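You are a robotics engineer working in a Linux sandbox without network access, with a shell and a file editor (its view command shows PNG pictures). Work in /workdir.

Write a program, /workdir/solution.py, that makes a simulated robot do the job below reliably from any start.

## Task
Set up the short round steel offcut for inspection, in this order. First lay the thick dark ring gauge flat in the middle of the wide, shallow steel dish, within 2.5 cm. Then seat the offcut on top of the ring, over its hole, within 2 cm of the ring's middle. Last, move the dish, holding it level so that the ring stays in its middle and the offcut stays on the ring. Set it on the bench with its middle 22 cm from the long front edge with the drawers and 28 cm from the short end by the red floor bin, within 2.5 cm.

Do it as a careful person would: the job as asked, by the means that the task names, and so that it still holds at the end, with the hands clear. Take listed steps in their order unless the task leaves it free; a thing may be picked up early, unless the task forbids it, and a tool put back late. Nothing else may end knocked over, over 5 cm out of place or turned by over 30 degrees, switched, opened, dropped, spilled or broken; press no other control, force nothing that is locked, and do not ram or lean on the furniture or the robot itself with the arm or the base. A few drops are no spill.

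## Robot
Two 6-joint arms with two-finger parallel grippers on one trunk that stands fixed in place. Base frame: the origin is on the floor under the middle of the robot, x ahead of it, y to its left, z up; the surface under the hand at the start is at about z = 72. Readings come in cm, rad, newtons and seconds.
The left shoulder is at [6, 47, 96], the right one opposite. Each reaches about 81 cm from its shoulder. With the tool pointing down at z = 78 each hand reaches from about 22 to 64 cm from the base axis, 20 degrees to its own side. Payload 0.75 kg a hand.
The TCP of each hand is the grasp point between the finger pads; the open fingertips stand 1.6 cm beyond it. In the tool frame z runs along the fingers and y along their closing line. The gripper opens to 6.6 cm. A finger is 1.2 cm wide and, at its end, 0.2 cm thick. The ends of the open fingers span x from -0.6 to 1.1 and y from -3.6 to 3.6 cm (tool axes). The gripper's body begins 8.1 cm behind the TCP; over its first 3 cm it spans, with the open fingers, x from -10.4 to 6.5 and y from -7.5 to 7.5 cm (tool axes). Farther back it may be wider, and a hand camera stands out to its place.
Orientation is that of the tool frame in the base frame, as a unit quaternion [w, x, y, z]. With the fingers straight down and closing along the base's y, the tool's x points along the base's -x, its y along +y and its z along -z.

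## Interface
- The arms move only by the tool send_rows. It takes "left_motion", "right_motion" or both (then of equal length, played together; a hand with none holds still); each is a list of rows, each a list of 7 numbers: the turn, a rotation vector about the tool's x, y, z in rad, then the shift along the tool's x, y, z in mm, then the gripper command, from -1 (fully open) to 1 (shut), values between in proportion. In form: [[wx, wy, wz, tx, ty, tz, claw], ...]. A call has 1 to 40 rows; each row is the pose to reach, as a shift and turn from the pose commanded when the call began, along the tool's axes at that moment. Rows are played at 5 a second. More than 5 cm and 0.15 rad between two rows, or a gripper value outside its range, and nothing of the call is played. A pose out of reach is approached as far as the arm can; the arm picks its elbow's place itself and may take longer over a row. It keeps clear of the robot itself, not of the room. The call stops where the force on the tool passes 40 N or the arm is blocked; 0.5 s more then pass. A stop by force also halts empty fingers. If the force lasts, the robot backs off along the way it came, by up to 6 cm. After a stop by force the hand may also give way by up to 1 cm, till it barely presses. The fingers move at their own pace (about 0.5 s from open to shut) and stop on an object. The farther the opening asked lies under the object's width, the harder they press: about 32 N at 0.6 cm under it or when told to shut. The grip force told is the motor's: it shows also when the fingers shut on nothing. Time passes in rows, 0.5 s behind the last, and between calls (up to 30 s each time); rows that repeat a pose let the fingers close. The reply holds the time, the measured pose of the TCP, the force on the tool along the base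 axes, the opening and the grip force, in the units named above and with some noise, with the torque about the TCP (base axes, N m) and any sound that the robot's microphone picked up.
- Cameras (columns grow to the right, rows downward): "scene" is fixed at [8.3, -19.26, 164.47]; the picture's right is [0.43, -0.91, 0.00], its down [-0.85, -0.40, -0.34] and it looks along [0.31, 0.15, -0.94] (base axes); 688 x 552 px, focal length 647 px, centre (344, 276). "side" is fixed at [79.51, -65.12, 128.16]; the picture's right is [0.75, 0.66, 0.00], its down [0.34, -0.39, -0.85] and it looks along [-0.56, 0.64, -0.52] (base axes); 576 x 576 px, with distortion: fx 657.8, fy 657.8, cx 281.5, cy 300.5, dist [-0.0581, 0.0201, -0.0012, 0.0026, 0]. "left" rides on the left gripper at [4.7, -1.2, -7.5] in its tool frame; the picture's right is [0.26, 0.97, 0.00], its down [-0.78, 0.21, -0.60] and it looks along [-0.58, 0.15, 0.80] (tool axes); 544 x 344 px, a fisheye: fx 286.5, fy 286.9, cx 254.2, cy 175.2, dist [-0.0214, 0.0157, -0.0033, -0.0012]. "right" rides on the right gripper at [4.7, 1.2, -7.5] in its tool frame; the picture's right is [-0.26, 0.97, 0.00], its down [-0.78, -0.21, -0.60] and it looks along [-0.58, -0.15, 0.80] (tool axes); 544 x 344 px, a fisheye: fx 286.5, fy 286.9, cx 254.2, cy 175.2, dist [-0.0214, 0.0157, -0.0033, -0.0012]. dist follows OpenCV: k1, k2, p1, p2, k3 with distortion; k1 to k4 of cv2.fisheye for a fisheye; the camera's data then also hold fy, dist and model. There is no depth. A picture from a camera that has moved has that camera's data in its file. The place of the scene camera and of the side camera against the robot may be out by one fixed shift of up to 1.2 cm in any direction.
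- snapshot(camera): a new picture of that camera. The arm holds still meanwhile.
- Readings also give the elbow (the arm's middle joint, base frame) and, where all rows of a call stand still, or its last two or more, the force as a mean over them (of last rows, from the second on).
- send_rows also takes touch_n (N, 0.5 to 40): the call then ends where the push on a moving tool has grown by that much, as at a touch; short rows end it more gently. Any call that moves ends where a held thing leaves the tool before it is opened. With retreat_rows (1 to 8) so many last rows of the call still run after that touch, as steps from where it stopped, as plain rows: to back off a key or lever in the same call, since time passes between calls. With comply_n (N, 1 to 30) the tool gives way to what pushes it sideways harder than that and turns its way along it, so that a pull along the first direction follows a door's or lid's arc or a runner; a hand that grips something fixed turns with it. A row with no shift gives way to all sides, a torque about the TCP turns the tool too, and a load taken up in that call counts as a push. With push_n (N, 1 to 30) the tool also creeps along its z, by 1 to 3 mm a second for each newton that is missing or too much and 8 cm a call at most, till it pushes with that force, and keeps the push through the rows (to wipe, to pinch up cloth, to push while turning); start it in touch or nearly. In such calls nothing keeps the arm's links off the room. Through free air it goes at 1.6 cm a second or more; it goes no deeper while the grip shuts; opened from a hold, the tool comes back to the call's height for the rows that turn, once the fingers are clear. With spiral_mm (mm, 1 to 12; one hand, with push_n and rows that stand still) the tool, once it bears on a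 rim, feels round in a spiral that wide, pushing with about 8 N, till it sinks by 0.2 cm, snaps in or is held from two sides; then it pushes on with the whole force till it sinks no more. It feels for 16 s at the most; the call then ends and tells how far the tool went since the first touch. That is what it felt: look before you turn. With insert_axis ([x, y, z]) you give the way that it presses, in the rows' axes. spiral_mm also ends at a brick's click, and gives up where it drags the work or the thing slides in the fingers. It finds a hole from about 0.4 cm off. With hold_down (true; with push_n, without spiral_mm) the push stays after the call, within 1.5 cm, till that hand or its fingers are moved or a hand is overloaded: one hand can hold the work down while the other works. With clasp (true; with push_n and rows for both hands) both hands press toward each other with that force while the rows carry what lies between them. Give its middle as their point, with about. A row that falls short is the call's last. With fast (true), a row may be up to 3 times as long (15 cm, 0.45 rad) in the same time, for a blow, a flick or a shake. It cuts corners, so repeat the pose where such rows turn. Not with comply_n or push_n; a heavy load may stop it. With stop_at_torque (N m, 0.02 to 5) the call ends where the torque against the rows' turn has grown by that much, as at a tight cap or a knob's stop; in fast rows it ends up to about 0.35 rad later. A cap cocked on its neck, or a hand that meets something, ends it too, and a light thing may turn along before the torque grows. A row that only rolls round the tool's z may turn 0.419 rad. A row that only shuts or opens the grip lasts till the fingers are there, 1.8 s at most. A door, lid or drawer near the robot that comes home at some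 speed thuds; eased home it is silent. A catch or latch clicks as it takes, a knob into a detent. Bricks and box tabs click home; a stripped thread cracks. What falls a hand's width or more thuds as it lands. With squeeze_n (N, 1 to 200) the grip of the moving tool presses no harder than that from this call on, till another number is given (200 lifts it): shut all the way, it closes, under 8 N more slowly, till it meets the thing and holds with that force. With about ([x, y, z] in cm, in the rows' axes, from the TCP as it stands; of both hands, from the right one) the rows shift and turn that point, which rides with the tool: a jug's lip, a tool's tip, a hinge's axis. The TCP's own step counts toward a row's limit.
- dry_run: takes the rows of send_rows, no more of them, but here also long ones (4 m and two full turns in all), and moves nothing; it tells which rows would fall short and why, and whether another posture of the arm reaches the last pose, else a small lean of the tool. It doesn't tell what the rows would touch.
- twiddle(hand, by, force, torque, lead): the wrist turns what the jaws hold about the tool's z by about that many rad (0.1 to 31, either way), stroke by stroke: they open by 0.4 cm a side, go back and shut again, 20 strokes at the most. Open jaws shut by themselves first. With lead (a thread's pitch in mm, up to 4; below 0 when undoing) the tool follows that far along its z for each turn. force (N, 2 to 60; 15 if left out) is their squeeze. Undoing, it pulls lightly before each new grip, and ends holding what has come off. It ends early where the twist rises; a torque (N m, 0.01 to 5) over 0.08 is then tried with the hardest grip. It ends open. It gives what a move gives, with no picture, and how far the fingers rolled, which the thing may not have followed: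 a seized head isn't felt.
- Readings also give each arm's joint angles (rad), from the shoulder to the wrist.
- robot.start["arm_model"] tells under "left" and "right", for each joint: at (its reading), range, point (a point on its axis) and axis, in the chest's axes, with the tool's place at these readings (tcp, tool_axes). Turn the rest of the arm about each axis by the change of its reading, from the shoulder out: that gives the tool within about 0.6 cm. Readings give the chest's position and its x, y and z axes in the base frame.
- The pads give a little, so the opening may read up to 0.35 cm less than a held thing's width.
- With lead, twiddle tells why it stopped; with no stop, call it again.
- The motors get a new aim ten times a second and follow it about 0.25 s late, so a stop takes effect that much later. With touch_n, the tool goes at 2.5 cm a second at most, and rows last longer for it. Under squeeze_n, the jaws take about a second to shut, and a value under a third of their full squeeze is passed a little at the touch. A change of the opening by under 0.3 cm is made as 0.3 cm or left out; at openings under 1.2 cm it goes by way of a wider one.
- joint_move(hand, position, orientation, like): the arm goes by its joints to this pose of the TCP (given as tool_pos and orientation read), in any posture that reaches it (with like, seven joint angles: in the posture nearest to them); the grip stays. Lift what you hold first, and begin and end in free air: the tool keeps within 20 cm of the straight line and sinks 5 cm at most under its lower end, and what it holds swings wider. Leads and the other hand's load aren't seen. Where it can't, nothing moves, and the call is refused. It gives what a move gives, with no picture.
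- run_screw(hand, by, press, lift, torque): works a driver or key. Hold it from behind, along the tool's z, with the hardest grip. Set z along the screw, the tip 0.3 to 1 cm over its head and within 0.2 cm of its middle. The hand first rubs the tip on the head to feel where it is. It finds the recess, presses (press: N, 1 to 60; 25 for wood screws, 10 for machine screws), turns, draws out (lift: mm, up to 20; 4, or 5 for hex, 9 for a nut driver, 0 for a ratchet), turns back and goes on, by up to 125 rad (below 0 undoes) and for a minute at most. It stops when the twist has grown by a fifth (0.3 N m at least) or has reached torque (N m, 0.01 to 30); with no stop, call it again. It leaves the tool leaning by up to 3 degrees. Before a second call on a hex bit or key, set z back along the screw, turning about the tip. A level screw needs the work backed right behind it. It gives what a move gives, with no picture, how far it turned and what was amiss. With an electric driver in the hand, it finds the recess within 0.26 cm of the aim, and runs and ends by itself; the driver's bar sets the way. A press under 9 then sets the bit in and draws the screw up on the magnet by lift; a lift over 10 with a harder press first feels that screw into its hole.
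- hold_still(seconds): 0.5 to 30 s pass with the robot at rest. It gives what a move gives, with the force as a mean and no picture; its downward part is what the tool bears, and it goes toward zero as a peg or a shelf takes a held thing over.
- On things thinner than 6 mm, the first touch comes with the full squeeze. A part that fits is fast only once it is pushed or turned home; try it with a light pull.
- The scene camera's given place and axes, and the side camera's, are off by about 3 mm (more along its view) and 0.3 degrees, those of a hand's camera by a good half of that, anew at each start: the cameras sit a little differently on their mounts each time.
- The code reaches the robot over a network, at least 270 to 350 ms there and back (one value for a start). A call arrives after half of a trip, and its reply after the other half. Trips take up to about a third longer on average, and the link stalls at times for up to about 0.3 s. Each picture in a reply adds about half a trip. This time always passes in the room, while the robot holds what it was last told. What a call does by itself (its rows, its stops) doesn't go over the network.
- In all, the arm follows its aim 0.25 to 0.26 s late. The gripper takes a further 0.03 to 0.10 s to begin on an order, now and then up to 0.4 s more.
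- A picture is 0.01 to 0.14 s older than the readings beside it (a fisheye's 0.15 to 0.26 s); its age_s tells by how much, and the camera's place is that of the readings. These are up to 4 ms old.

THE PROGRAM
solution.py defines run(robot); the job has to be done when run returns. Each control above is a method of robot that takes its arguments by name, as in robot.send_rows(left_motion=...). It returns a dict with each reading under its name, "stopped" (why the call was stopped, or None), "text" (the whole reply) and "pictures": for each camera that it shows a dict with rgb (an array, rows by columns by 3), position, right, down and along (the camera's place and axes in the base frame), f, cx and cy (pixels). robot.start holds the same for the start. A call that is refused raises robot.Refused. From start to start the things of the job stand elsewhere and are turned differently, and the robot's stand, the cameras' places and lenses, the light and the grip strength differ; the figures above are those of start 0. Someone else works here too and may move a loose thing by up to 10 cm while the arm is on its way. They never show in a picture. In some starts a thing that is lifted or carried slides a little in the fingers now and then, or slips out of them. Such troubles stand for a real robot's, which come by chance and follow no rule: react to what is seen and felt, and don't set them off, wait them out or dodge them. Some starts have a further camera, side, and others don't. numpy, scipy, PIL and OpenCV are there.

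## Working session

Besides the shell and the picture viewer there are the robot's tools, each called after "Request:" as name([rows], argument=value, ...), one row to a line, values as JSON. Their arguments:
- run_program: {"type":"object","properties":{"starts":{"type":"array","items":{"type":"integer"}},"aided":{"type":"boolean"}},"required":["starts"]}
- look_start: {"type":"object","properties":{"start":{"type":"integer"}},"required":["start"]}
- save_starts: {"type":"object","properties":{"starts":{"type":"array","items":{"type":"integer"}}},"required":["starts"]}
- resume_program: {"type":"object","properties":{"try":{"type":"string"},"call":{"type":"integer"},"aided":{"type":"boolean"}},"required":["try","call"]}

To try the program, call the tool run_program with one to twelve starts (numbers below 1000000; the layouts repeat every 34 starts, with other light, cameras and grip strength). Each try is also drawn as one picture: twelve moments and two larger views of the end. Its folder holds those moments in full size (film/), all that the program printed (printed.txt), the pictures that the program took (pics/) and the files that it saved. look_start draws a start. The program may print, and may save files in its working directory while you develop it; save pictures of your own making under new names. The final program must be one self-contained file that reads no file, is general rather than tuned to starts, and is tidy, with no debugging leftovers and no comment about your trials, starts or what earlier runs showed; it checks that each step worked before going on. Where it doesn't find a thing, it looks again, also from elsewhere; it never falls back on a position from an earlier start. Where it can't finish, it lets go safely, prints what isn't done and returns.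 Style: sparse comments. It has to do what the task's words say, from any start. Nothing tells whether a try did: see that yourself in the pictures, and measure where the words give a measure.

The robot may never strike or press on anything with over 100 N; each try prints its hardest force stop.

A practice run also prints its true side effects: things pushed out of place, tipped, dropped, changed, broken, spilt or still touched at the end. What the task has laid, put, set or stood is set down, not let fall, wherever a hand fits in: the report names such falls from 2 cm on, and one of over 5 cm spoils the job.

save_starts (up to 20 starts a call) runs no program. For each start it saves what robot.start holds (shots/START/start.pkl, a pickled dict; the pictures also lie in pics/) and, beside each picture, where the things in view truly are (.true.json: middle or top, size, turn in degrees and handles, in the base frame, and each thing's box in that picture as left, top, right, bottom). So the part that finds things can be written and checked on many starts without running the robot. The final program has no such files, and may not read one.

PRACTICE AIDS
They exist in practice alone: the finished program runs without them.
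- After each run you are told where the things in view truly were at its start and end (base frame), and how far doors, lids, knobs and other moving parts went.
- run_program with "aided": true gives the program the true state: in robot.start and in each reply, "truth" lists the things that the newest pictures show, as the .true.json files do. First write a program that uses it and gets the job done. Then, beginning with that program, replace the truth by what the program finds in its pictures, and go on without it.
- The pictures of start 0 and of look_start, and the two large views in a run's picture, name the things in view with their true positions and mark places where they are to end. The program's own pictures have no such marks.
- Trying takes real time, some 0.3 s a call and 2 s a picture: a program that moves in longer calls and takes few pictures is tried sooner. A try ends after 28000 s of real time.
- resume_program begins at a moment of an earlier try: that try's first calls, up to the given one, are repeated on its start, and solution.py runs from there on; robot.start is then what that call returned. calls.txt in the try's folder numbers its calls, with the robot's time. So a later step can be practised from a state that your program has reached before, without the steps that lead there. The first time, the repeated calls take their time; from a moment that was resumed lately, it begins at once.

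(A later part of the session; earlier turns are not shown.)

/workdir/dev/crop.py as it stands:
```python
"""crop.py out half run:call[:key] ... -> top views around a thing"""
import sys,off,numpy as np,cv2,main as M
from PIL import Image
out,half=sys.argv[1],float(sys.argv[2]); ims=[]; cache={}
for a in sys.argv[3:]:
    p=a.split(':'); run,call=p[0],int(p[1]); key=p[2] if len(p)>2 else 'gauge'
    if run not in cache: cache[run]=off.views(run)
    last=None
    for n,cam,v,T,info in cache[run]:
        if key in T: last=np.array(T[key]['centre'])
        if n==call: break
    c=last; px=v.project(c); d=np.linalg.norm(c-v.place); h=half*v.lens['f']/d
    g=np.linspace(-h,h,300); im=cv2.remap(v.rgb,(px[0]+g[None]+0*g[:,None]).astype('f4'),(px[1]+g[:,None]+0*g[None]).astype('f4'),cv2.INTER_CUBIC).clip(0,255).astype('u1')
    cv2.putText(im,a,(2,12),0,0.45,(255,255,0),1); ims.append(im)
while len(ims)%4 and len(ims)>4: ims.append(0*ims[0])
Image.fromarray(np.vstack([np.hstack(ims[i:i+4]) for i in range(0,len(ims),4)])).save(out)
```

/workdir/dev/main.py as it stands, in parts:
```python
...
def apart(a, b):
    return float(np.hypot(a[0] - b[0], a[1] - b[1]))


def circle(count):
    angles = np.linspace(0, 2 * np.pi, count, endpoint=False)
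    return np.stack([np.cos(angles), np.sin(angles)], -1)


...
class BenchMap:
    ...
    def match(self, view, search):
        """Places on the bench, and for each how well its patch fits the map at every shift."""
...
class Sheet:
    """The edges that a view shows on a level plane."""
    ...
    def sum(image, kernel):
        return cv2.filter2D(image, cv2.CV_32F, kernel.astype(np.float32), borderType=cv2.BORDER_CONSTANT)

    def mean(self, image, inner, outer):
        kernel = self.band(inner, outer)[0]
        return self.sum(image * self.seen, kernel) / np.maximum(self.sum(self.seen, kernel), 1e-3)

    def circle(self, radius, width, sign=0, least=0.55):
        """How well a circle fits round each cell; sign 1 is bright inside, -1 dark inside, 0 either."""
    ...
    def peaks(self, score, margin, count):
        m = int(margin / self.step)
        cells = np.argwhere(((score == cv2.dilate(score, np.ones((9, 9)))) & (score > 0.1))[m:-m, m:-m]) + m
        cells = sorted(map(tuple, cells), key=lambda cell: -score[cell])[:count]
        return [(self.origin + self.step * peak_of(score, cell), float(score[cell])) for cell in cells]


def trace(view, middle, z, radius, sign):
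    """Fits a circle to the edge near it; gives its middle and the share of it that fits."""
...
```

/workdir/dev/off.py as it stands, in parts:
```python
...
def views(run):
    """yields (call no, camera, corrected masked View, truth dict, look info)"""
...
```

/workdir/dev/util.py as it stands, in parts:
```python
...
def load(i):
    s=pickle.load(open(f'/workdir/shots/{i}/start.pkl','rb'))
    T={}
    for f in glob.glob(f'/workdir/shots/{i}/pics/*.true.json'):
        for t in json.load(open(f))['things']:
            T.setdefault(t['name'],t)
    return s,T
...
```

View /workdir/runs/030_start210/film.png

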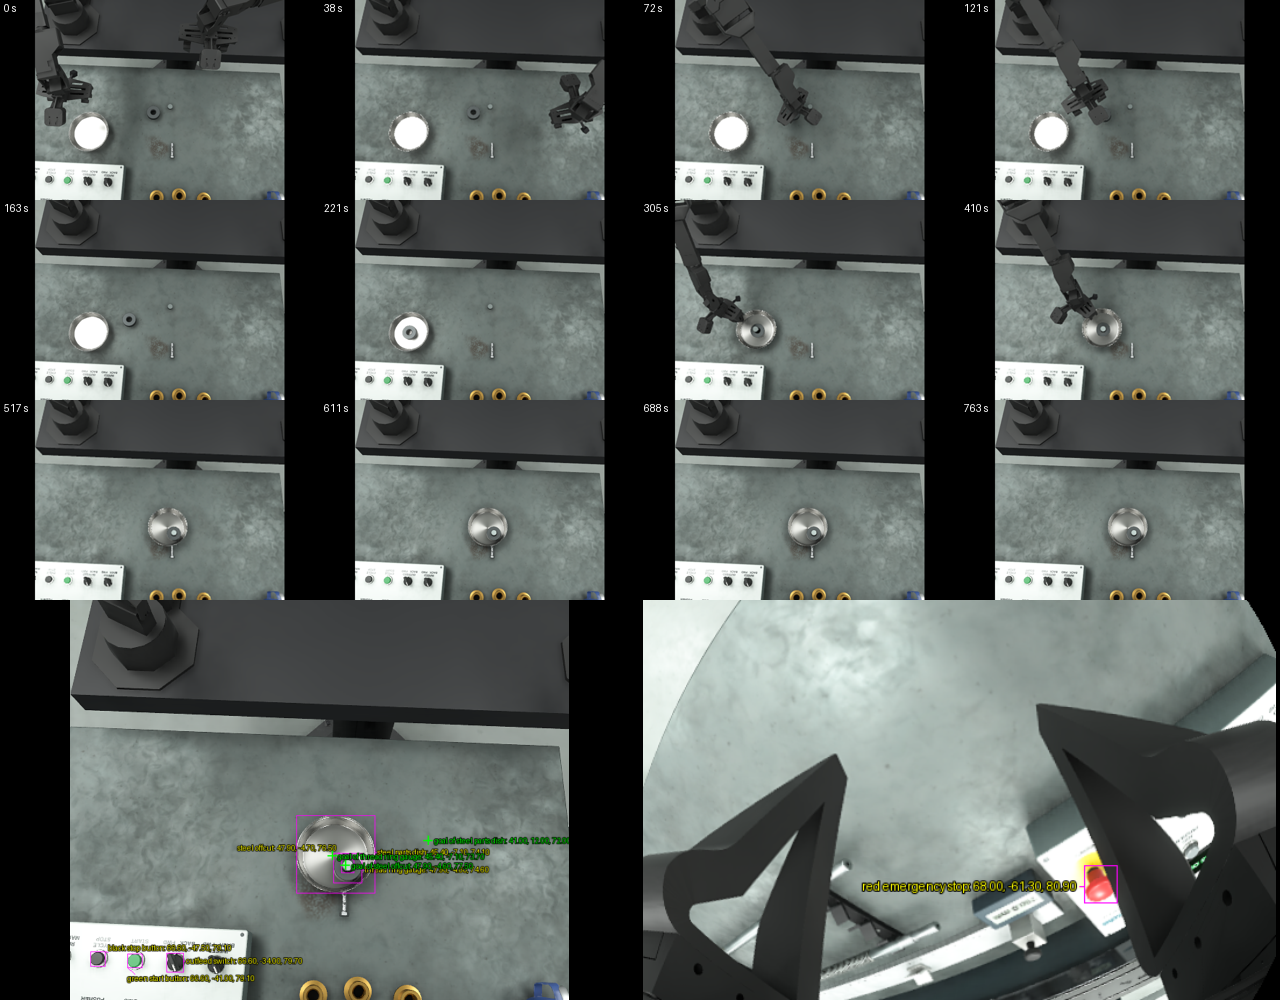

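```bash
cd /workdir; sed -n 306,530p runs/030_start210/dbg.txt | cut -c1-200 | grep -v "reg \|news"
```

```text
 survey {'dish': [48.2, -36.9, 72.0], 'ring': [48.4, -36.9, 73.4], 'offcut': [48.1, -37.5, 75.9]}
route right dish [ 48. -37.  72.] [41. 12. 72.] [[-30, 0, 18], [-30, 0, 18]] 3.2
  go right [ 43.  -45.8  87. ] [-30.   0.  18.] miss [ 0.05 -0.21 -0.15] [ 0.2  0.1 -0.9]
  go right [ 48.2 -36.9  72. ] [-30.   0.  18.] miss [ 0.19 -0.1   0.1 ] [-0.3 -0.   0.1]
  [142 right] 
    find dish [ 48.2 -36.9  72. ] -> [ 48.03 -36.94] 0.95
  go right [ 48.  -36.9  72. ] [-30.   0.  18.] miss [-0.    0.12  0.07] [0.3 0.3 0. ]
  [144 right] 
    find dish [ 48.  -36.9  72. ] -> [ 47.92 -36.9 ] 0.94
  go right [ 47.9 -36.9  72. ] [-30.   0.  18.] miss [-0.02 -0.11 -0.  ] [-0.1  0.1 -0.2]
  [146 right] 
    find dish [ 47.9 -36.9  72. ] -> [ 48.19 -37.04] 0.64
  off [-0.    0.08  0.05]
  gripped dish 0.26
  [148 right] {'gauge': ([48.6, -36.7, 74.6], 0), 'dish': ([48.2, -36.8, 74.1], 0), 'offcut': ([48.2, -37.4, 76.5], 0)}
  go right [ 48.3 -36.8  73.5] [-30.   0.  22.] miss [-1.02 -0.21 -0.99] [-0.2 -1.9 -1. ]
  go right [ 48.3 -36.8  73.5] [-30.   0.  22.] miss [-0.41  0.14 -0.76] [-0.  -0.8 -0.5]
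  [151 right] {'gauge': ([48.1, -36.6, 74.7], 1), 'dish': ([47.7, -36.8, 74.2], 1), 'offcut': ([47.9, -37.3, 76.6], 1)}
    droop [ 4.  0. -1.] 0.7 638 0.29
  go right [ 48.3 -36.8  73.5] [-30.   0.  22.] miss [-0.25 -0.1  -0.38] [ 0.  -0.6 -0.4]
  go right [ 48.3 -36.8  73.5] [-30.   0.  22.] miss [-0.3   0.1  -0.38] [-0.2 -0.4  0. ]
  [154 right] {'gauge': ([48.4, -36.6, 75.2], 4), 'dish': ([48.0, -36.8, 74.7], 4), 'offcut': ([48.2, -37.3, 77.1], 4)}
    droop [7. 0. 0.] 0.68 638 0.35
  go right [ 48.3 -36.8  73.5] [-30.   0.  25.] miss [-0.09 -0.06 -0.11] [-0.4 -0.2 -0.1]
  [156 right] {'gauge': ([48.6, -36.7, 75.8], 1), 'dish': ([48.1, -36.9, 75.3], 1), 'offcut': ([48.2, -37.5, 77.7], 1)}
    droop [7. 0. 0.] 0.9 638 0.35
  go right [ 46.8 -27.1  73.5] [-30.   0.  25.] miss [ 0.15 -0.33  0.12] [-0.1  0.7 -0.4]
  go right [ 46.8 -27.1  73.5] [-30.   0.  25.] miss [0.25 0.23 0.45] [0.7 0.4 0.6]
  [159 right] {'gauge': ([47.8, -26.1, 74.8], 4), 'dish': ([47.2, -26.6, 74.4], 4), 'offcut': ([47.5, -26.7, 76.8], 4)}
    droop [15.  0. -3.] 0.7 638 0.38
  go right [ 46.8 -27.1  73.5] [-30.   0.  30.] miss [-0.08 -0.11 -0.13] [ 0.4  0.2 -0.4]
  [161 right] {'gauge': ([47.8, -26.4, 74.9], 2), 'dish': ([47.2, -26.9, 74.4], 2), 'offcut': ([47.5, -27.0, 76.8], 2)}
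    droop [18.  0. -3.] 0.81 638 0.43
  go right [ 46.7 -27.2  72.6] [-30.   0.  30.] miss [ 0.24 -0.01  0.26] [-0.3  0.   0.4]
  go right [ 47.4 -27.   72.1] [-30.   0.  18.] miss [ 0.18 -0.02  0.97] [0.8 0.6 0.2]
  down [ 0.16 -0.01  1.05]
  down [0.19 0.02 1.05]
  down [0.23 0.06 1.06]
  [167 right] {'gauge': ([48.2, -26.1, 74.6], 0), 'dish': ([47.6, -26.6, 74.1], 0), 'offcut': ([47.9, -26.8, 76.5], 0)}
  go right [ 43.4 -34.4  81. ] [-29.   1.  18.] miss [0.16 0.15 0.54] [-0.5  0.5  1.1]
  [170 right] 
Setback: the dish has shifted in the fingers.
  go right [ 42.5 -35.9  87. ] [-29.   1.  19.] miss [-0.12  0.03  0.09] [-0.1 -0.   0.1]
  go right [ 36. -61.  96.] [-25.   0.   0.] miss [-0.08  0.04 -0.  ] [-0.2  0.   0.7]
  [173 scene] 
    find dish [ 41.  -17.5  72. ] -> [ 47.13 -26.73] 0.91
    find ring [ 41.  -17.5  72. ] -> [ 47.43 -26.55] 0.76 [ 65.64 -27.17] 0.27
    find ring [ 47.1 -26.7  73.4] -> [ 47.72 -26.29] 0.85 [ 49.02 -24.79] 0.23
    find offcut [ 41.  -17.5  72. ] -> [ 46.77 -27.59] 0.88 [ 55.14 -34.68] 0.31
    find offcut [ 47.1 -26.7  73.4] -> [ 47.05 -27.32] 0.87 [ 41.58 -31.39] 0.16
    find offcut [ 47.7 -26.3  75.9] -> [ 47.53 -26.85] 0.88 [ 49.12 -24.3 ] 0.11
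 survey {'dish': [47.1, -26.7, 72.0], 'ring': [47.7, -26.3, 73.4], 'offcut': [47.5, -26.9, 75.9]}
route right dish [ 47. -27.  72.] [41. 12. 72.] [[-15, 0, 18], [-30, 0, 18]] 3.4
  go right [ 44.5 -36.7  87. ] [-15.   0.  18.] miss [ 0.06 -0.23  0.03] [ 0.2  0.3 -0.5]
  go right [ 47.1 -26.7  72. ] [-15.   0.  18.] miss [-0.11 -0.04 -0.03] [-0.1 -0.2 -0.1]
  [176 right] 
    find dish [ 47.1 -26.7  72. ] -> [ 47.02 -26.67] 0.92
  go right [ 47.  -26.7  72. ] [-15.   0.  18.] miss [ 0.08  0.17 -0.15] [ 0.  -0.1 -0.1]
  go right [ 47.  -26.7  72. ] [-15.   0.  18.] miss [-0.17 -0.09 -0.36] [-0.5 -0.3  0. ]
  [179 right] 
    find dish [ 47.  -26.7  72. ] -> [ 47.29 -26.74] 0.94
  go right [ 47.3 -26.7  72. ] [-15.   0.  18.] miss [0.26 0.15 0.42] [0.3 0.7 0.3]
  go right [ 47.3 -26.7  72. ] [-15.   0.  18.] miss [ 0.09 -0.07  0.08] [ 0.1 -0.1  0.1]
  [182 right] 
    find dish [ 47.3 -26.7  72. ] -> [ 47.24 -26.73] 0.59
    find dish [ 47.3 -26.7  72. ] -> [ 47.24 -26.73] 0.59
  off [0.11 0.01 0.09]
  gripped dish 0.38
  [184 right] {'gauge': ([48.2, -26.2, 74.6], 0), 'dish': ([47.6, -26.8, 74.1], 0), 'offcut': ([47.9, -26.9, 76.5], 0)}
  go right [ 47.3 -26.7  73.4] [-15.   0.  22.] miss [-0.68 -0.16 -1.05] [-0.6 -1.3 -0.8]
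  go right [ 47.3 -26.7  73.4] [-15.   0.  22.] miss [-0.32 -0.12 -0.43] [ 0.1 -0.4 -0.4]
  [187 right] {'gauge': ([48.1, -26.5, 75.1], 1), 'dish': ([47.5, -27.0, 74.6], 1), 'offcut': ([47.8, -27.1, 77.0], 1)}
    droop [3. 0. 1.] 0.71 649 0.41
  go right [ 47.3 -26.7  73.4] [-15.   0.  21.] miss [-0.25 -0.08 -0.39] [-0.1 -0.5 -0.4]
  go right [ 47.3 -26.7  73.4] [-15.   0.  21.] miss [-0.2   0.06 -0.32] [ 0.  -0.3 -0.3]
  [190 right] {'gauge': ([48.2, -26.2, 75.5], 2), 'dish': ([47.6, -26.7, 75.0], 2), 'offcut': ([47.9, -26.8, 77.4], 2)}
    droop [3. 0. 1.] 0.82 649 0.41
  go right [ 45.7 -17.1  73.4] [-19.   0.  21.] miss [ 0.28 -0.27  0.26] [ 0.4  0.8 -0.1]
  go right [ 45.7 -17.1  73.4] [-19.   0.  21.] miss [0.07 0.06 0.08] [-0.3 -0.1  0. ]
  [193 right] {'gauge': ([47.0, -16.5, 75.2], 3), 'dish': ([46.3, -17.0, 74.7], 3), 'offcut': ([47.0, -16.4, 77.0], 14)}
    droop [ 2.  0. -1.] 0.29 649 0.43
  go right [ 45.7 -17.   72.6] [-19.  -0.  21.] miss [0.34 0.14 0.32] [-0.   0.6  0.6]
  go right [ 46.  -16.7  72.1] [-19.   0.  18.] miss [ 0.15 -0.16  0.4 ] [0.3 0.  0.1]
  down [ 0.16 -0.16  0.5 ]
  down [ 0.17 -0.14  0.5 ]
  down [ 0.17 -0.11  0.5 ]
  [199 right] {'gauge': ([47.3, -16.3, 74.6], 0), 'dish': ([46.6, -16.9, 74.1], 0), 'offcut': ([47.3, -16.4, 76.5], 10)}
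  go right [ 43.5 -25.2  81. ] [-19.   0.  18.] miss [-0.23 -0.06 -0.49] [-0.5 -0.4 -0.2]
  [202 right] 
Setback: the dish has shifted in the fingers.
  go right [ 42.6 -27.2  87. ] [-19.  -0.  18.] miss [0.14 0.14 0.23] [0.1 0.  0.2]
  go right [ 36. -61.  96.] [-25.   0.   0.] miss [-0.24 -0.15 -0.21] [-0.  -0.   1.3]
  [205 scene] 
    find dish [ 41.  -17.5  72. ] -> [ 46.25 -16.92] 0.87
    find ring [ 41.  -17.5  72. ] -> [ 46.85 -16.47] 0.37 [ 49.83 -15.37] 0.28
    find ring [ 46.2 -16.9  73.4] -> [ 46.82 -16.47] 0.78 [ 47.89 -15.49] 0.45
    find offcut [ 41.  -17.5  72. ] -> [ 46.19 -16.74] 0.71 [16.32  5.21] 0.26
    find offcut [ 46.2 -16.9  73.4] -> [ 46.49 -16.63] 0.69 [ 43.02 -11.06] 0.19
    find offcut [ 46.8 -16.5  75.9] -> [ 46.97 -16.45] 0.68 [ 49.06 -15.59] 0.10
 survey {'dish': [46.2, -16.9, 72.0], 'ring': [46.8, -16.5, 73.4], 'offcut': [47.0, -16.4, 75.9]}
route right dish [ 46. -17.  72.] [41. 12. 72.] [[-45, 0, 18], [-30, 0, 18]] 3.9
  go right [ 39.  -24.2  87. ] [-45.   0.  18.] miss [ 0.05 -0.04 -0.31] [ 0.7  1.  -0.5]
  go right [ 46.2 -16.9  72. ] [-45.   0.  18.] miss [ 0.01 -0.15 -0.08] [-0.8 -0.2 -0.1]
  [208 right] 
    find dish [ 46.2 -16.9  72. ] -> [ 46.13 -16.96] 0.88
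  go right [ 46.1 -17.   72. ] [-45.   0.  18.] miss [0.03 0.11 0.09] [-0.  -0.2 -0. ]
  [210 right] 
    find dish [ 46.1 -17.   72. ] -> [ 46.18 -17.05] 0.82
  go right [ 46.2 -17.1  72. ] [-45.   0.  18.] miss [0.04 0.08 0.  ] [-0.  -0.2  0. ]
  [212 right] 
    find dish [ 46.2 -17.1  72. ] -> [ 46.14 -17.01] 0.62
  off [-0.02 -0.1  -0.01]
  gripped dish 0.41
  [214 right] {'gauge': ([47.4, -16.3, 74.6], 0), 'dish': ([46.7, -16.8, 74.1], 0), 'offcut': ([47.4, -16.4, 76.5], 10)}
  go right [ 46.4 -16.9  74.6] [-45.   0.  22.] miss [-0.98 -0.81 -1.75] [-0.1 -0.5 -2.4]
  go right [ 46.4 -16.9  74.6] [-45.   0.  22.] miss [-0.37  0.05 -1.  ] [ 0.1 -0.5 -1. ]
  [217 right] {'gauge': ([47.1, -16.3, 75.5], 2), 'dish': ([46.3, -16.8, 75.0], 2), 'offcut': ([47.1, -16.3, 77.4], 12)}
    droop [5. 0. 0.] 0.76 682 0.41
  go right [ 46.4 -16.9  74.6] [-45.   0.  23.] miss [-0.27 -0.22 -0.41] [ 0.3  0.2 -0.7]
  go right [ 46.4 -16.9  74.6] [-45.   0.  23.] miss [ 0.13 -0.15 -0.11] [-0.3 -0.2 -0.1]
  [220 right] {'gauge': ([47.6, -16.4, 77.0], 0), 'dish': ([46.9, -17.0, 76.5], 0), 'offcut': ([47.6, -16.5, 78.9], 10)}
    droop [5. 0. 0.] 0.88 682 0.41
  go right [44.5 -7.4 74.6] [-40.   0.  23.] miss [ 0.04 -0.02  0.5 ] [1.1 1.1 0.3]
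  go right [44.5 -7.4 74.6] [-40.   0.  23.] miss [ 0.1  -0.04  0.03] [-0.9 -0.6 -0. ]
  [223 right] {'gauge': ([47.5, -5.0, 76.8], 1), 'dish': ([45.0, -7.5, 76.3], 1), 'offcut': ([47.6, -5.1, 78.6], 9)}
    droop [13.  0.  0.] 0.25 682 0.43
  go right [44.6 -7.4 72.6] [-41.  -1.  23.] miss [ 0.17 -0.01  0.07] [0.1 0.4 0.2]
  go right [44.9 -7.3 72.1] [-41.   0.  18.] miss [0.18 0.23 0.52] [0.1 0.2 0.5]
  down [0.2  0.27 0.61]
  down [0.19 0.3  0.58]
  down [0.17 0.3  0.45]
  [229 right] {'gauge': ([47.9, -4.6, 74.6], 1), 'dish': ([45.4, -7.0, 74.2], 1), 'offcut': ([47.9, -4.6, 76.5], 9)}
  go right [ 39.3 -13.7  81. ] [-41.  -0.  18.] miss [-0.03 -0.18 -0.43] [0.5 0.1 0.3]
  [232 right] {'gauge': ([47.9, -4.6, 74.6], 0), 'dish': ([45.4, -7.1, 74.1], 0), 'offcut': ([47.9, -4.7, 76.5], 7)}
Setback: the dish has shifted in the fingers.
  go right [ 37.8 -15.6  87. ] [-40.   0.  19.] miss [-0.03 -0.06  0.2 ] [0.1 0.2 0. ]
  go right [ 36. -61.  96.] [-25.   0.   0.] miss [-0.17  0.38 -0.43] [-0.2 -0.6  1.8]
  [235 scene] 
    find dish [ 41.  -17.5  72. ] -> [44.96 -7.21] 0.70
    find ring [ 41.  -17.5  72. ] -> [39.96 23.67] 0.33 [ 65.62 -27.21] 0.27
    find ring [45.  -7.2 73.4] -> [47.44 -4.84] 0.79 [48.7  -4.42] 0.35
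    find offcut [ 41.  -17.5  72. ] -> [46.75 -4.68] 0.69 [56.11 21.48] 0.28
    find offcut [45.  -7.2 73.4] -> [47.03 -4.75] 0.67 [45.33 -8.56] 0.18
    find offcut [47.4 -4.8 75.9] -> [47.51 -4.87] 0.64 [49.18 -3.39] 0.11
 survey {'dish': [45.0, -7.2, 72.0], 'ring': [47.4, -4.8, 73.4], 'offcut': [47.5, -4.9, 75.9]}
route right ring [47. -5. 73.] [45. -7. 73.] [[45, 20, 0], [45, 20, 0]] 4.3
  go right [44.8 -7.5 87. ] [45. 20.  0.] miss [-0.04 -0.3  -0.8 ] [-0.1 -1.3 -0.8]
  go right [47.4 -4.8 73.4] [45. 20.  0.] miss [ 0.15 -0.07  0.04] [-0.   0.2 -0. ]
  [238 right] 
    find ring [47.4 -4.8 73.4] -> [46.86 -3.58] 0.33 [47.98 -4.25] 0.32
    find ring [47.4 -4.8 73.4] -> [47.97 -4.22] 0.21
  [239 right] 
Setback: the ring is not where it was.
  go right [44.3 -8.2 87. ] [45. 20.  0.] miss [-0.07 -0.16 -0.9 ] [-0.  -1.4  0. ]
  go right [ 36. -61.  96.] [-25.   0.   0.] miss [-0.09  0.32 -0.54] [ 0.  -0.1  2.8]
  [242 scene] 
    find dish [ 41.  -17.5  72. ] -> [44.96 -7.21] 0.70
    find ring [ 41.  -17.5  72. ] -> [45.84 -3.51] 0.31 [ 65.64 -27.19] 0.27
    find ring [45.  -7.2 73.4] -> [47.45 -4.85] 0.79 [48.65 -4.39] 0.40
    find offcut [ 41.  -17.5  72. ] -> [46.74 -4.68] 0.68 [38.08 -9.46] 0.28
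    find offcut [45.  -7.2 73.4] -> [47.03 -4.75] 0.67 [45.28 -8.71] 0.19
  go right [ 42.2 -10.2  87.8] [45. 11.  0.] miss [-0.   -0.41 -1.04] [-0.1 -1.5 -1. ]
  go right [47.4 -4.8 72. ] [45. 11.  0.] miss [-0.23  0.16 -0.47] [ 0.6 -0.3  0.1]
  [245 right] 
    find ring [47.4 -4.8 72. ] -> [48.02 -4.46] 0.35 [ 44.01 -10.9 ] 0.19
    find ring [45.  -7.2 73.4] -> [47.15 -3.49] 0.35 [47.98 -4.17] 0.24
  go right [ 39.7 -12.6  87.8] [46. 11.  0.] miss [ 0.25 -0.26 -0.04] [-0.3 -0.3 -0.1]
  [247 right] 
    find ring [45.  -7.2 72. ] -> [48.12 -4.2 ] 0.33 [46.26 -0.84] 0.24
    find ring [45.  -7.2 73.4] -> [46.95 -3.57] 0.37 [48.54 -4.15] 0.31
  go right [ 33.5 -18.5  89.5] [ 46. -11.   0.] miss [-0.12 -0.15 -0.06] [-0.   0.  -0.6]
  [249 right] 
    find ring [ 34. -18.  72.] -> [ 39.06 -11.29] 0.21 [45.1  -5.52] 0.19
    find ring [45.  -7.2 73.4] -> [46.95 -3.56] 0.35 [48.49 -4.2 ] 0.32
```

```bash
cd /workdir; cat dev/off.py; cat dev/baleval2.py; cat dev/slips.py
```

```text
import pickle,sys,numpy as np,cv2,importlib.util
sys.path.insert(0,'/workdir/dev')
import main as M
from util import save,grid
def log(run):
    import glob
    d=sorted(glob.glob(f'/workdir/runs/{run}*'),key=len)[0]
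    return pickle.load(open(d+'/log.pkl','rb'))
def views(run):
    """yields (call no, camera, corrected masked View, truth dict, look info)"""
    L=log(run); n=0; out=[]
    for k,(name,kw,o) in enumerate(L):
        if name in('start','look','follow'): continue
        n+=1
        if name!='snapshot': continue
        v=M.View(o['pictures'][kw['camera']]); info=None
        T={t['name'].split()[-1]:t for t in o.get('truth',[])}
        if kw['camera']!='scene' and k+1<len(L) and L[k+1][0]=='look':
            info=L[k+1][1]
            for s in (1,-1):
                v=v.without(info['place']+((M.FINGER+(0,info['opening']/2,0))*(1,s,1))@info['axes'].T)
            v=v.moved(info['error'],info['place'])
        out.append((n,kw['camera'],v,T,info))
    return out
def top(v,lo,hi,z=72,step=0.12):
    lo=np.array(lo,float);shape=tuple(((np.array(hi)-lo)/step).astype(int))
    im,seen=v.flat(v.rgb,lo,shape,step,z)
    im=im*(0.45+0.55*seen[...,None])
    return im.astype(np.uint8)[::-1,::-1].copy()
import pickle,numpy as np,main as M,re
from scipy.spatial.transform import Rotation
R=pickle.load(open('/tmp/bal.pkl','rb'))
class A:
    def set(s,v,info): s.v=v; s.axes=M.turn(info['error'][:3])@info['axes']; s.p=info['place']+info['error'][3:]
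    def point(s,at): return s.p+at@s.axes.T
    def look(s): return s.v
spins=np.moveaxis(np.radians(np.mgrid[-20:21,:1,-15:16]),0,-1)[:,0].reshape(-1,3); TS=M.turn(spins)
def go(seq,mode):
    arm=A(); n,v,T,info,_=seq[0]; arm.set(v,info)
    g=np.array(T['gauge']['centre']); best=None
    vv=v; vv.rgb=np.dstack([np.exp(v.grey)]*3)
    r=M.BEDDED_RING.find(vv,np.r_[g[:2],73.45],3,0.2)
    top=np.r_[(g[:2] if r is None else r[:2]),75.85]
    R0=arm.axes.copy(); P=M.Balance.PIVOT
    disc=np.mgrid[-3.2:3.2:0.2,-3.2:3.2:0.2,:1].reshape(3,-1).T
    pts=top+disc[np.linalg.norm(disc,axis=1)<3.2]
    pat=M.Balance.detail(v,pts[None])[0]; pts=(pts[pat!=0]-arm.point(P))@arm.axes; pat=pat[pat!=0]
    out=[]
    for n,v,T,info,fresh in seq[1:]:
        arm.set(v,info)
        seen=M.Balance.detail(v,arm.point(P+pts@TS.transpose(0,2,1)))
        fit=seen@pat/(np.linalg.norm(seen,axis=1)*np.linalg.norm(pat)+1e-6); k=fit.argmax()
        up=arm.axes@TS[k]@R0.T@M.UP
        out.append((np.degrees(spins[k,0]),fit[k],np.degrees(np.arccos(up[2])),T['dish']['tilt'] if fresh else np.nan))
        if mode=='all' or (mode=='low' and fit[k]<0.6): pat=seen[k]
        if mode=='mix': pat=pat+seen[k]
        if mode=='half': pat=(pat+seen[k])/2
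    return np.array(out)
res={}
for mode in ('none','all','half','mix'):
    res[mode]=[go(seq,mode) for run,seq in R]; a=np.concatenate(res[mode]); e=a[:,2]-a[:,3]; e=e[~np.isnan(e)]
    print(mode,'err mean %.2f rms %.2f max %.1f'%(e.mean(),np.sqrt((e**2).mean()),np.abs(e).max()),'fit min',np.sort(a[:,1])[:8].round(2))
for i,(run,seq) in enumerate(R):
    if res['none'][i][:,1].min()<0.5:
        print(run,'true',res['none'][i][:,3])
        for m in res: print('   ',m,' '.join('%d/%.2f/%.0f'%tuple(r[:3]) for r in res[m][i]))
import glob,off,numpy as np,main as M,re,pickle
from multiprocessing import Pool
from scipy.spatial.transform import Rotation
def one(d):
    run=d.split('/')[-1]
    try: L=off.log(run)
    except Exception: return []
    offs=[]; last=None
    for l in open(d+'/dbg.txt'):
        if l.startswith('  off ['): last=[float(x) for x in l.split('[')[1].split(']')[0].split()]
        if l.startswith('  gripped ring'): offs.append(last)
    rows=[]; T=None; err={}; cur=None; prev={}
    for name,kw,o in L:
        if name=='look': err[kw['side']]=kw['error']
        if not o: continue
        for t in o.get('truth',[]):
            if t['name'].endswith('gauge'): T=t
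        if name!='send_rows': continue
        s=[k for k in kw if k.endswith('_motion')][0].split('_')[0]; claw=kw[s+'_motion'][-1][-1]
        if claw==1 and prev.get(s)!=1 and 4.5<o[s+'_opening']<5.6 and T and s in err:
            w,*v=o[s+'_orientation']; R=M.turn(err[s][:3])@Rotation.from_quat([*v,w]).as_matrix()
            cur=dict(run=run,op=o[s+'_opening'],F=o[s+'_grip_force'],rel=round((np.degrees(np.arctan2(R[1,1],R[0,1]))-T['yaw'])%180),off=offs[len(rows)] if len(rows)<len(offs) else None,lean=round(np.degrees(np.arcsin(-R[2,0]))),out='ok',ops=[]); rows.append(cur)
        elif cur and claw==1:
            cur['ops'].append(o[s+'_opening'])
            if o['stopped'] and 'left the tool' in o['stopped']: cur['out']='SLIP'; cur=None
        elif claw!=1: cur=None
        prev[s]=claw
    return rows
ds=[d for d in sorted(glob.glob('/workdir/runs/0*_start*')) if int(d.split('/')[-1][:3])>=13]
with Pool(2) as p: R=sum(p.map(one,ds),[])
pickle.dump(R,open('/tmp/slips.pkl','wb'))
for r in sorted(R,key=lambda r:r['rel']%30): print(r['run'],r['rel']%30,r['rel'],r['op'],round(r['F']),r['off'],r['lean'],r['out'],r['ops'][:1],r['ops'][-2:])
```

```bash
cd /workdir/dev; python3 crop.py c1.png 7 030_start210:223 030_start210:232 030_start210:235 030_start210:238 030_start210:245 030_start210:247 030_start210:249 030_start210:208
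cat > legs.py <<'E'
import glob,re,ast,numpy as np
rows=[]
for f in sorted(glob.glob('/workdir/runs/*/dbg.txt')):
    run=f.split('/')[-2]
    if int(run[:3])<17: continue
    T={}; held=False; prev=None; z=None; k=0
    for l in open(f):
        if l.startswith('  gripped dish'): held=True; prev=None; k=0
        if l.startswith(('Setback',' survey','  down')): held=False
        if held and l.startswith('  go '): z=float(re.findall(r'[-\d.]+',l.split(']')[0])[-1])
        m=re.match(r"  \[(\d+) \w+\] (\{.*\})",l)
        if not m: continue
        try: T.update(ast.literal_eval(m[2]))
        except Exception: continue
        if held and len(T)==3:
            d,g,o=(np.array(T[n][0]) for n in('dish','gauge','offcut'))
            cur=(d,g-d,o-g)
            if prev is not None:
                way=np.hypot(*(d-prev[0])[:2]); k+=way>3
                rows.append((run,int(m[1]),k,way,z,prev[0][2]-74.1,d[2]-74.1,abs(np.hypot(*cur[1][:2])-np.hypot(*prev[1][:2])),np.hypot(*(cur[1]-prev[1])[:2]),np.hypot(*(cur[2]-prev[2])[:2]),T['dish'][1]))
            prev=cur
print(len(rows),'moves;',sum(r[3]>3 for r in rows),'long;',sum(r[3]>3 and r[4]>74 for r in rows),'long and high')
for r in rows:
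    if r[8]>0.35 or r[9]>0.35: print(r[0],r[1],'leg',r[2],'way %.0f z %.1f h0 %.1f h1 %.1f ringrad %.1f ring %.1f offcut %.1f tilt'%r[3:10],r[10])
E
python3 legs.py
```

```text
419 moves; 242 long; 81 long and high
017_start16 210 leg 1 way 12 z 75.0 h0 3.2 h1 2.3 ringrad 0.2 ring 0.9 offcut 1.8 tilt 0
018_start1 98 leg 0 way 0 z 73.5 h0 0.3 h1 0.3 ringrad 0.2 ring 0.3 offcut 4.1 tilt 5
018_start31 97 leg 0 way 1 z 75.0 h0 2.5 h1 1.5 ringrad 0.4 ring 0.8 offcut 3.7 tilt 6
018_start31 198 leg 0 way 1 z 75.1 h0 1.6 h1 3.1 ringrad 0.1 ring 0.1 offcut 2.5 tilt 1
018_start31 201 leg 1 way 10 z 75.0 h0 3.1 h1 2.8 ringrad 0.1 ring 0.1 offcut 4.3 tilt 1
018_start31 212 leg 5 way 10 z 75.0 h0 2.6 h1 2.9 ringrad 0.1 ring 0.1 offcut 0.4 tilt 1
022_start61 138 leg 1 way 11 z 73.5 h0 1.1 h1 0.6 ringrad 0.0 ring 0.1 offcut 0.8 tilt 3
030_start210 193 leg 1 way 10 z 73.4 h0 0.9 h1 0.6 ringrad 0.1 ring 0.1 offcut 0.8 tilt 3
030_start210 223 leg 1 way 10 z 74.6 h0 2.4 h1 2.2 ringrad 2.6 ring 2.6 offcut 0.1 tilt 1
```

View /workdir/dev/c1.png

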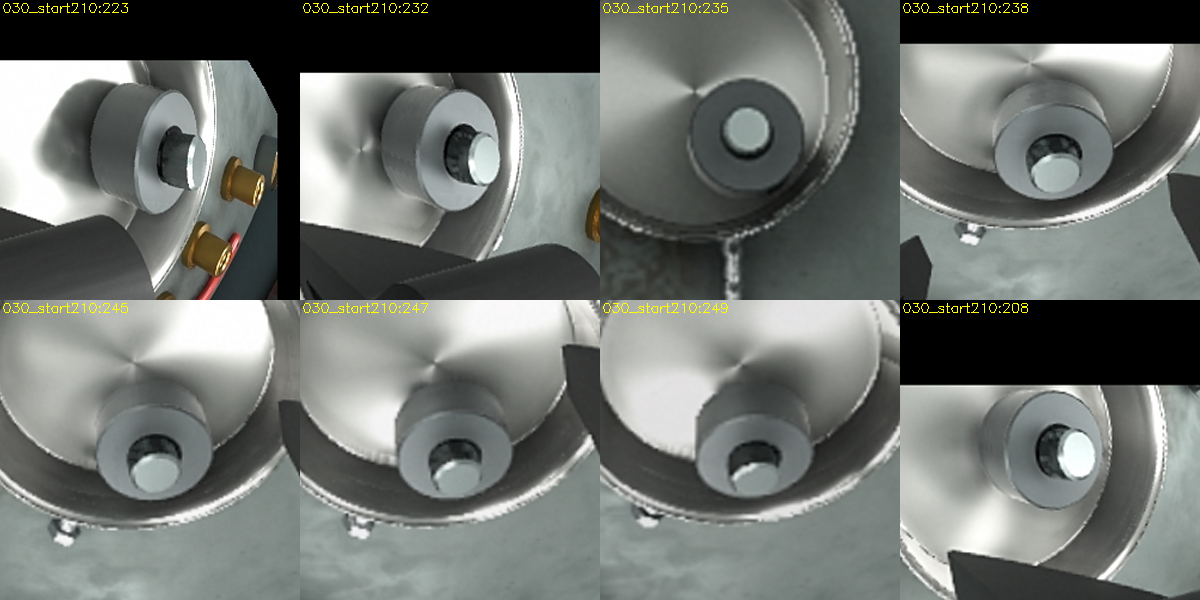

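```bash
cd /workdir/dev; nproc; free -g | head -2; cat corridor2.py | head -60
cat > hops.py <<'E'
import glob,re
for f in sorted(glob.glob('/workdir/runs/0*/dbg.txt')):
    run=f.split('/')[-2]
    if int(run[:3])<22: continue
    held=False; out=[]
    for l in open(f):
        if l.startswith('  gripped dish'): held=True; out.append('|')
        if l.startswith(('Setback',' survey','  down')): held=False
        if held and l.startswith('  go '):
            p=[float(x) for x in re.findall(r'[-\d.]+',l.split(']')[0])]
            s='%.0f,%.0f%s'%(p[0],p[1],'^' if p[2]>74 else '')
            if p[2]>73 and s!=out[-1]: out.append(s)
    if any('^' in s for s in out): print(run,' '.join(out))
E
python3 hops.py; ls /workdir/runs | awk -F_ '$1>=22' | wc -l
```

```text
2
               total        used        free      shared  buff/cache   available
Mem:               3           0           3           0           0           3
import off,main as M,numpy as np,cv2,glob,pickle
from PIL import Image
ims=[]; import sys; TH=float(sys.argv[1])
for d in sorted(glob.glob('/workdir/runs/01[5-8]_start*'),key=lambda d:int(d.split('start')[1])):
    run=d.split('/')[-1]
    L=off.log(run); start=L[0][2]
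    class R: pass
    R.start=start
    # find the survey before the first dish route
    lines=open(d+'/dbg.txt').read().split('\n'); k=[i for i,l in enumerate(lines) if l.startswith('route') and ' dish ' in l]
    if not k: continue
    k=k[0]; places={a:np.array(b) for a,b in eval(lines[k-1].split('survey')[1]).items()}
    n=[int(l.split('[')[1].split()[0]) for l in lines[:k] if l.startswith('  [') and 'scene' in l][-1]
    import re
    tgt=np.array([float(x) for x in re.findall(r'\[([^\[\]]*)\]',lines[k])[1].split()])
    o=[o for name,kw,o in L if name not in('start','look','follow')][n-1]
    scene=v=M.View(o['pictures']['scene'])
    for t in M.STACK: scene=scene.without(t.outline(places[t.name]))
    step=0.4
    slope=np.hypot(*np.gradient(M.blur(v.grey,1.0))); sharp=1-cv2.dilate((slope>TH).astype('f4'),np.ones((5,5)))
    plain, seen = scene.flat(sharp, M.BENCH_LOW, tuple(((M.BENCH_HIGH - M.BENCH_LOW + (8, 0)) / step).astype(int)), step, 73)
    busy = cv2.morphologyEx((seen & (plain < 0.5)).astype(np.uint8), cv2.MORPH_OPEN, np.ones((4, 4)))
    cl=M.BENCH_LOW+step*np.argwhere(busy)
    c=M.Job.crowding(M.cKDTree(cl),M.DISH,places['dish'],tgt)
    print(run,round(c,1),end='; ')
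    if c>2 or run in sys.argv[2:]:
        im=v.rgb.astype('u1').copy()
        path=np.linspace(places['dish'][:2],tgt[:2],20); near=cl
        for p in v.project(np.c_[near,np.full(len(near),73)]): im[int(p[1])%552,int(p[0])%688]=(255,0,0)
        a,b=v.project(np.array([places['dish'],tgt])).astype(int); cv2.line(im,tuple(a),tuple(b),(0,255,0),1); cv2.putText(im,run,(5,20),0,0.7,(255,255,0),2)
        ims.append(cv2.resize(im,None,fx=0.7,fy=0.7,interpolation=cv2.INTER_AREA))
ims=ims[:9]
while len(ims)%3: ims.append(0*ims[0])
Image.fromarray(np.vstack([np.hstack(ims[i:i+3]) for i in range(0,len(ims),3)])).save('/tmp/corr.png')
022_start50 | 40,-38 41,-27 | 41,-27 41,-16^ 42,-5^ 42,6^
022_start52 | 46,-47 45,-37^ 43,-27^ 41,-17^ 39,-8^ 37,2 35,12
027_start80 | 42,-45 41,-35^ 40,-25^ 38,-14^ 37,-4 35,6
030_start210 | 48,-37 47,-27 | 47,-27 46,-17 | 46,-17^ 44,-7^
56
```

```bash
cd /workdir/dev; cat exp_d.py; cat > bed.py <<'E'
"""collect views with the ring standing in the dish"""
import glob,off,numpy as np,main as M,pickle,sys
from multiprocessing import Pool
def parts(view,low,high,foot):
    pad,z=M.RING_R+1.5,foot+M.RING_H
    s=M.Sheet(view,low-pad,high+pad,z)
    contrast=s.mean(s.grey,3.2,4)-s.mean(s.grey,1.7,2.4)
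    fit=s.circle(M.RING_R,0.2); plain=s.mean(s.edge,1.7,2.2)
    out=[]
    for xy,sc in s.peaks(fit,pad,6):
        c=tuple(np.rint((xy-s.origin)/s.step).astype(int)); p,share=M.trace(view,xy,z,M.RING_R,0)
        out.append((*p,sc,share,contrast[c],plain[c]))
    return np.array(out)
def one(d):
    run=d.split('/')[-1]; rows=[]
    try: V=off.views(run)
    except Exception: return []
    T={}; k=0
    for n,cam,v,t,info in V:
        T.update(t)
        if 'gauge' not in t or 'dish' not in T: continue
        g,di=np.array(t['gauge']['centre']),np.array(T['dish']['centre'])
        if abs(g[2]-74.6)>0.11 or M.apart(g,di)>4.5: continue
        if cam!='scene' and (not info or not info['sure'] or M.apart(v.place,g)>16): continue
        k+=1
        if k>14 and M.apart(g,di)<1.5: continue
        P=parts(v,g[:2]-4,g[:2]+4,73.45)
        rows.append((run,n,cam,g,M.apart(g,di),P,v.place))
    return rows
if __name__=='__main__':
    ds=[d for d in sorted(glob.glob('/workdir/runs/0*_start*')) if int(d.split('/')[-1][:3])>=int(sys.argv[1])]
    with Pool(2) as p: R=sum(p.map(one,ds,1),[])
    pickle.dump(R,open('/tmp/bed.pkl','wb')); print(len(R))
E
time python3 bed.py 20
```

```text
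def experiment(R):
    import zlib
    seed = zlib.crc32(R.start['pictures']['scene']['rgb'].tobytes()); rnd = np.random.default_rng(seed)
    aim, calls = Job.aim, []
    def aim2(self, move, holder):
        target = aim(self, move, holder)
        if holder is BEDDED_RING:
            calls.append(1)
            if len(calls) == 1:
                a = rnd.uniform(0, 6.28); print('mis-seat', round(np.degrees(a)))
                target = np.r_[self.places['ring'][:2] + 2.95 * np.array([np.cos(a), np.sin(a)]), target[2]]
                move.arm.go(target + 0.8 * UP, None, move.at, pace=0.8, within=0.15)
        return target
    Job.aim = aim2
    if TRUTH_FED:
        note, jobs, init = R.note, [], Job.__init__
        def note2(o):
            for t in o.get('truth', []):
                if t['name'].endswith('offcut'): R.cut = t
            return note(o)
        R.note = note2
        def init2(self, r): init(self, r); jobs.append(self)
        Job.__init__ = init2
        def cands(axis, view, low, high, foot):
            t = R.cut; job = jobs[0]
            if t['tilt'] < 60 or abs(np.sin(axis - np.radians(t['yaw'] + 90))) > np.sin(np.radians(7.6)) or abs(t['centre'][2] - 1 - foot) > 0.6: return []
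            if 'ring' in job.places: R.shift = job.places['ring'][:2] - R.T['gauge'][0][:2]
            xy = np.array(t['centre'][:2]) + R.shift
            return [(xy, 0.9)] if (xy > low).all() and (xy < high).all() else []
        LYING[:] = [replace(k, candidates=partial(cands, k.axis)) for k in LYING]
    adv = Job.advance
    def advance(self):
        if self.goal is None: self.overview(); self.goal = np.array([40.0, 9, 72])
        if len(calls) > 1: return False
        return adv(self)
    Job.advance = advance
    _run(R)
TRUTH_FED = False
545
real	0m31.910s
user	0m54.360s
sys	0m5.778s
```

```bash
cd /workdir/dev; cat > bed2.py <<'E'
import pickle,numpy as np
R=pickle.load(open('/tmp/bed.pkl','rb'))
V={'old':lambda P:np.sqrt(P[:,2]*P[:,3]*np.clip(0.7+2*P[:,4],0,1)),
   'floor.6':lambda P:np.sqrt(P[:,2]*P[:,3]*np.clip(0.7+2*P[:,4],0.6,1)),
   'abs':lambda P:np.sqrt(P[:,2]*P[:,3]*np.clip(0.7+2*abs(P[:,4]),0,1)),
   'none':lambda P:np.sqrt(P[:,2]*P[:,3]),
   'plain':lambda P:np.sqrt(P[:,2]*P[:,3]*np.clip(1.4-P[:,5],0,1))}
for cam in ('hand','scene'):
  for name,f in V.items():
    t,fa=[],[]
    for run,n,c,g,off,P,pl in R:
        if (c=='scene')!=(cam=='scene'): continue
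        d=np.hypot(*(P[:,:2]-g[:2]).T); s=f(P)
        k=(P[:,2]*P[:,3]*(d<1.3)).argmax()
        same=np.hypot(*(P[:,:2]-P[k,:2]).T)<0.4
        t.append(s[same].max() if d[k]<1.3 else 0); fa.append(np.r_[0,s[~same]].max())
    t,fa=np.array(t),np.array(fa)
    print(cam,name,len(t),'true pct',np.percentile(t,[0,1,5,50]).round(2),'false',np.percentile(fa,[50,95,99,100]).round(2),'wrong',(fa>t).sum(),'<.35',(t<.35).sum(),'<.5',(t<.5).sum())
for run,n,c,g,off,P,pl in R:
    if off>2 and n<260:
        d=np.hypot(*(P[:,:2]-g[:2]).T); k=(P[:,2]*P[:,3]*(d<1.3)).argmax(); print(run,n,c,round(off,1),P[k].round(2),'others',np.sqrt(P[:,2]*P[:,3])[d>1.3].round(2))
E
python3 bed2.py
```

```text
Traceback (most recent call last):
  File "/workdir/dev/bed2.py", line 13, in <module>
    d=np.hypot(*(P[:,:2]-g[:2]).T); s=f(P)
                 ~^^^^^^
IndexError: too many indices for array: array is 1-dimensional, but 2 were indexed
```

```bash
cd /workdir/dev; sed -i "s/^V={/print(sum(len(r[5])==0 for r in R),[r[:3] for r in R if len(r[5])==0][:10]); R=[r for r in R if len(r[5])]\nV={/" bed2.py; python3 bed2.py
```

```text
9 [('025_start56', 54, 'right'), ('026_start56', 43, 'right'), ('026_start56', 45, 'right'), ('027_start70', 49, 'right'), ('027_start70', 51, 'right'), ('027_start70', 53, 'right'), ('027_start70', 57, 'right'), ('027_start77', 52, 'right'), ('030_start202', 59, 'right')]
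hand old 406 true pct [0.   0.   0.   0.51] false [0.3  0.67 0.76 0.83] wrong 164 <.35 166 <.5 199
hand floor.6 406 true pct [0.   0.   0.   0.55] false [0.31 0.67 0.76 0.83] wrong 122 <.35 123 <.5 178
hand abs 406 true pct [0.  0.  0.  0.6] false [0.33 0.67 0.76 0.83] wrong 117 <.35 117 <.5 138
hand none 406 true pct [0.   0.   0.   0.63] false [0.34 0.69 0.77 0.83] wrong 116 <.35 115 <.5 132
hand plain 406 true pct [0.   0.   0.   0.63] false [0.31 0.69 0.77 0.82] wrong 116 <.35 118 <.5 135
scene old 130 true pct [0.   0.   0.   0.78] false [0.44 0.76 0.8  0.87] wrong 32 <.35 26 <.5 29
scene floor.6 130 true pct [0.   0.   0.   0.78] false [0.44 0.76 0.8  0.87] wrong 32 <.35 26 <.5 29
scene abs 130 true pct [0.   0.   0.   0.78] false [0.46 0.76 0.8  0.87] wrong 32 <.35 26 <.5 29
scene none 130 true pct [0.   0.   0.   0.78] false [0.46 0.76 0.8  0.87] wrong 32 <.35 26 <.5 29
scene plain 130 true pct [0.   0.   0.   0.78] false [0.38 0.76 0.8  0.87] wrong 32 <.35 26 <.5 31
030_start210 232 right 3.5 [47.4  -4.81  0.83  0.76 -0.33  0.37] others [0.36 0.31 0.19]
030_start210 235 scene 3.5 [47.44 -4.84  0.78  0.78  0.15  0.29] others [0.38 0.27 0.22 0.26]
030_start210 238 right 3.5 [47.4  -4.81  0.82  0.62 -0.33  0.37] others [0.34 0.18]
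030_start210 239 right 3.5 [47.43 -4.8   0.83  0.74 -0.33  0.36] others [0.3]
030_start210 242 scene 3.5 [47.45 -4.85  0.77  0.79  0.15  0.28] others [0.4  0.26 0.25 0.24]
030_start210 245 right 3.5 [47.41 -4.75  0.79  0.7  -0.33  0.42] others [0.33 0.26 0.23 0.28]
```

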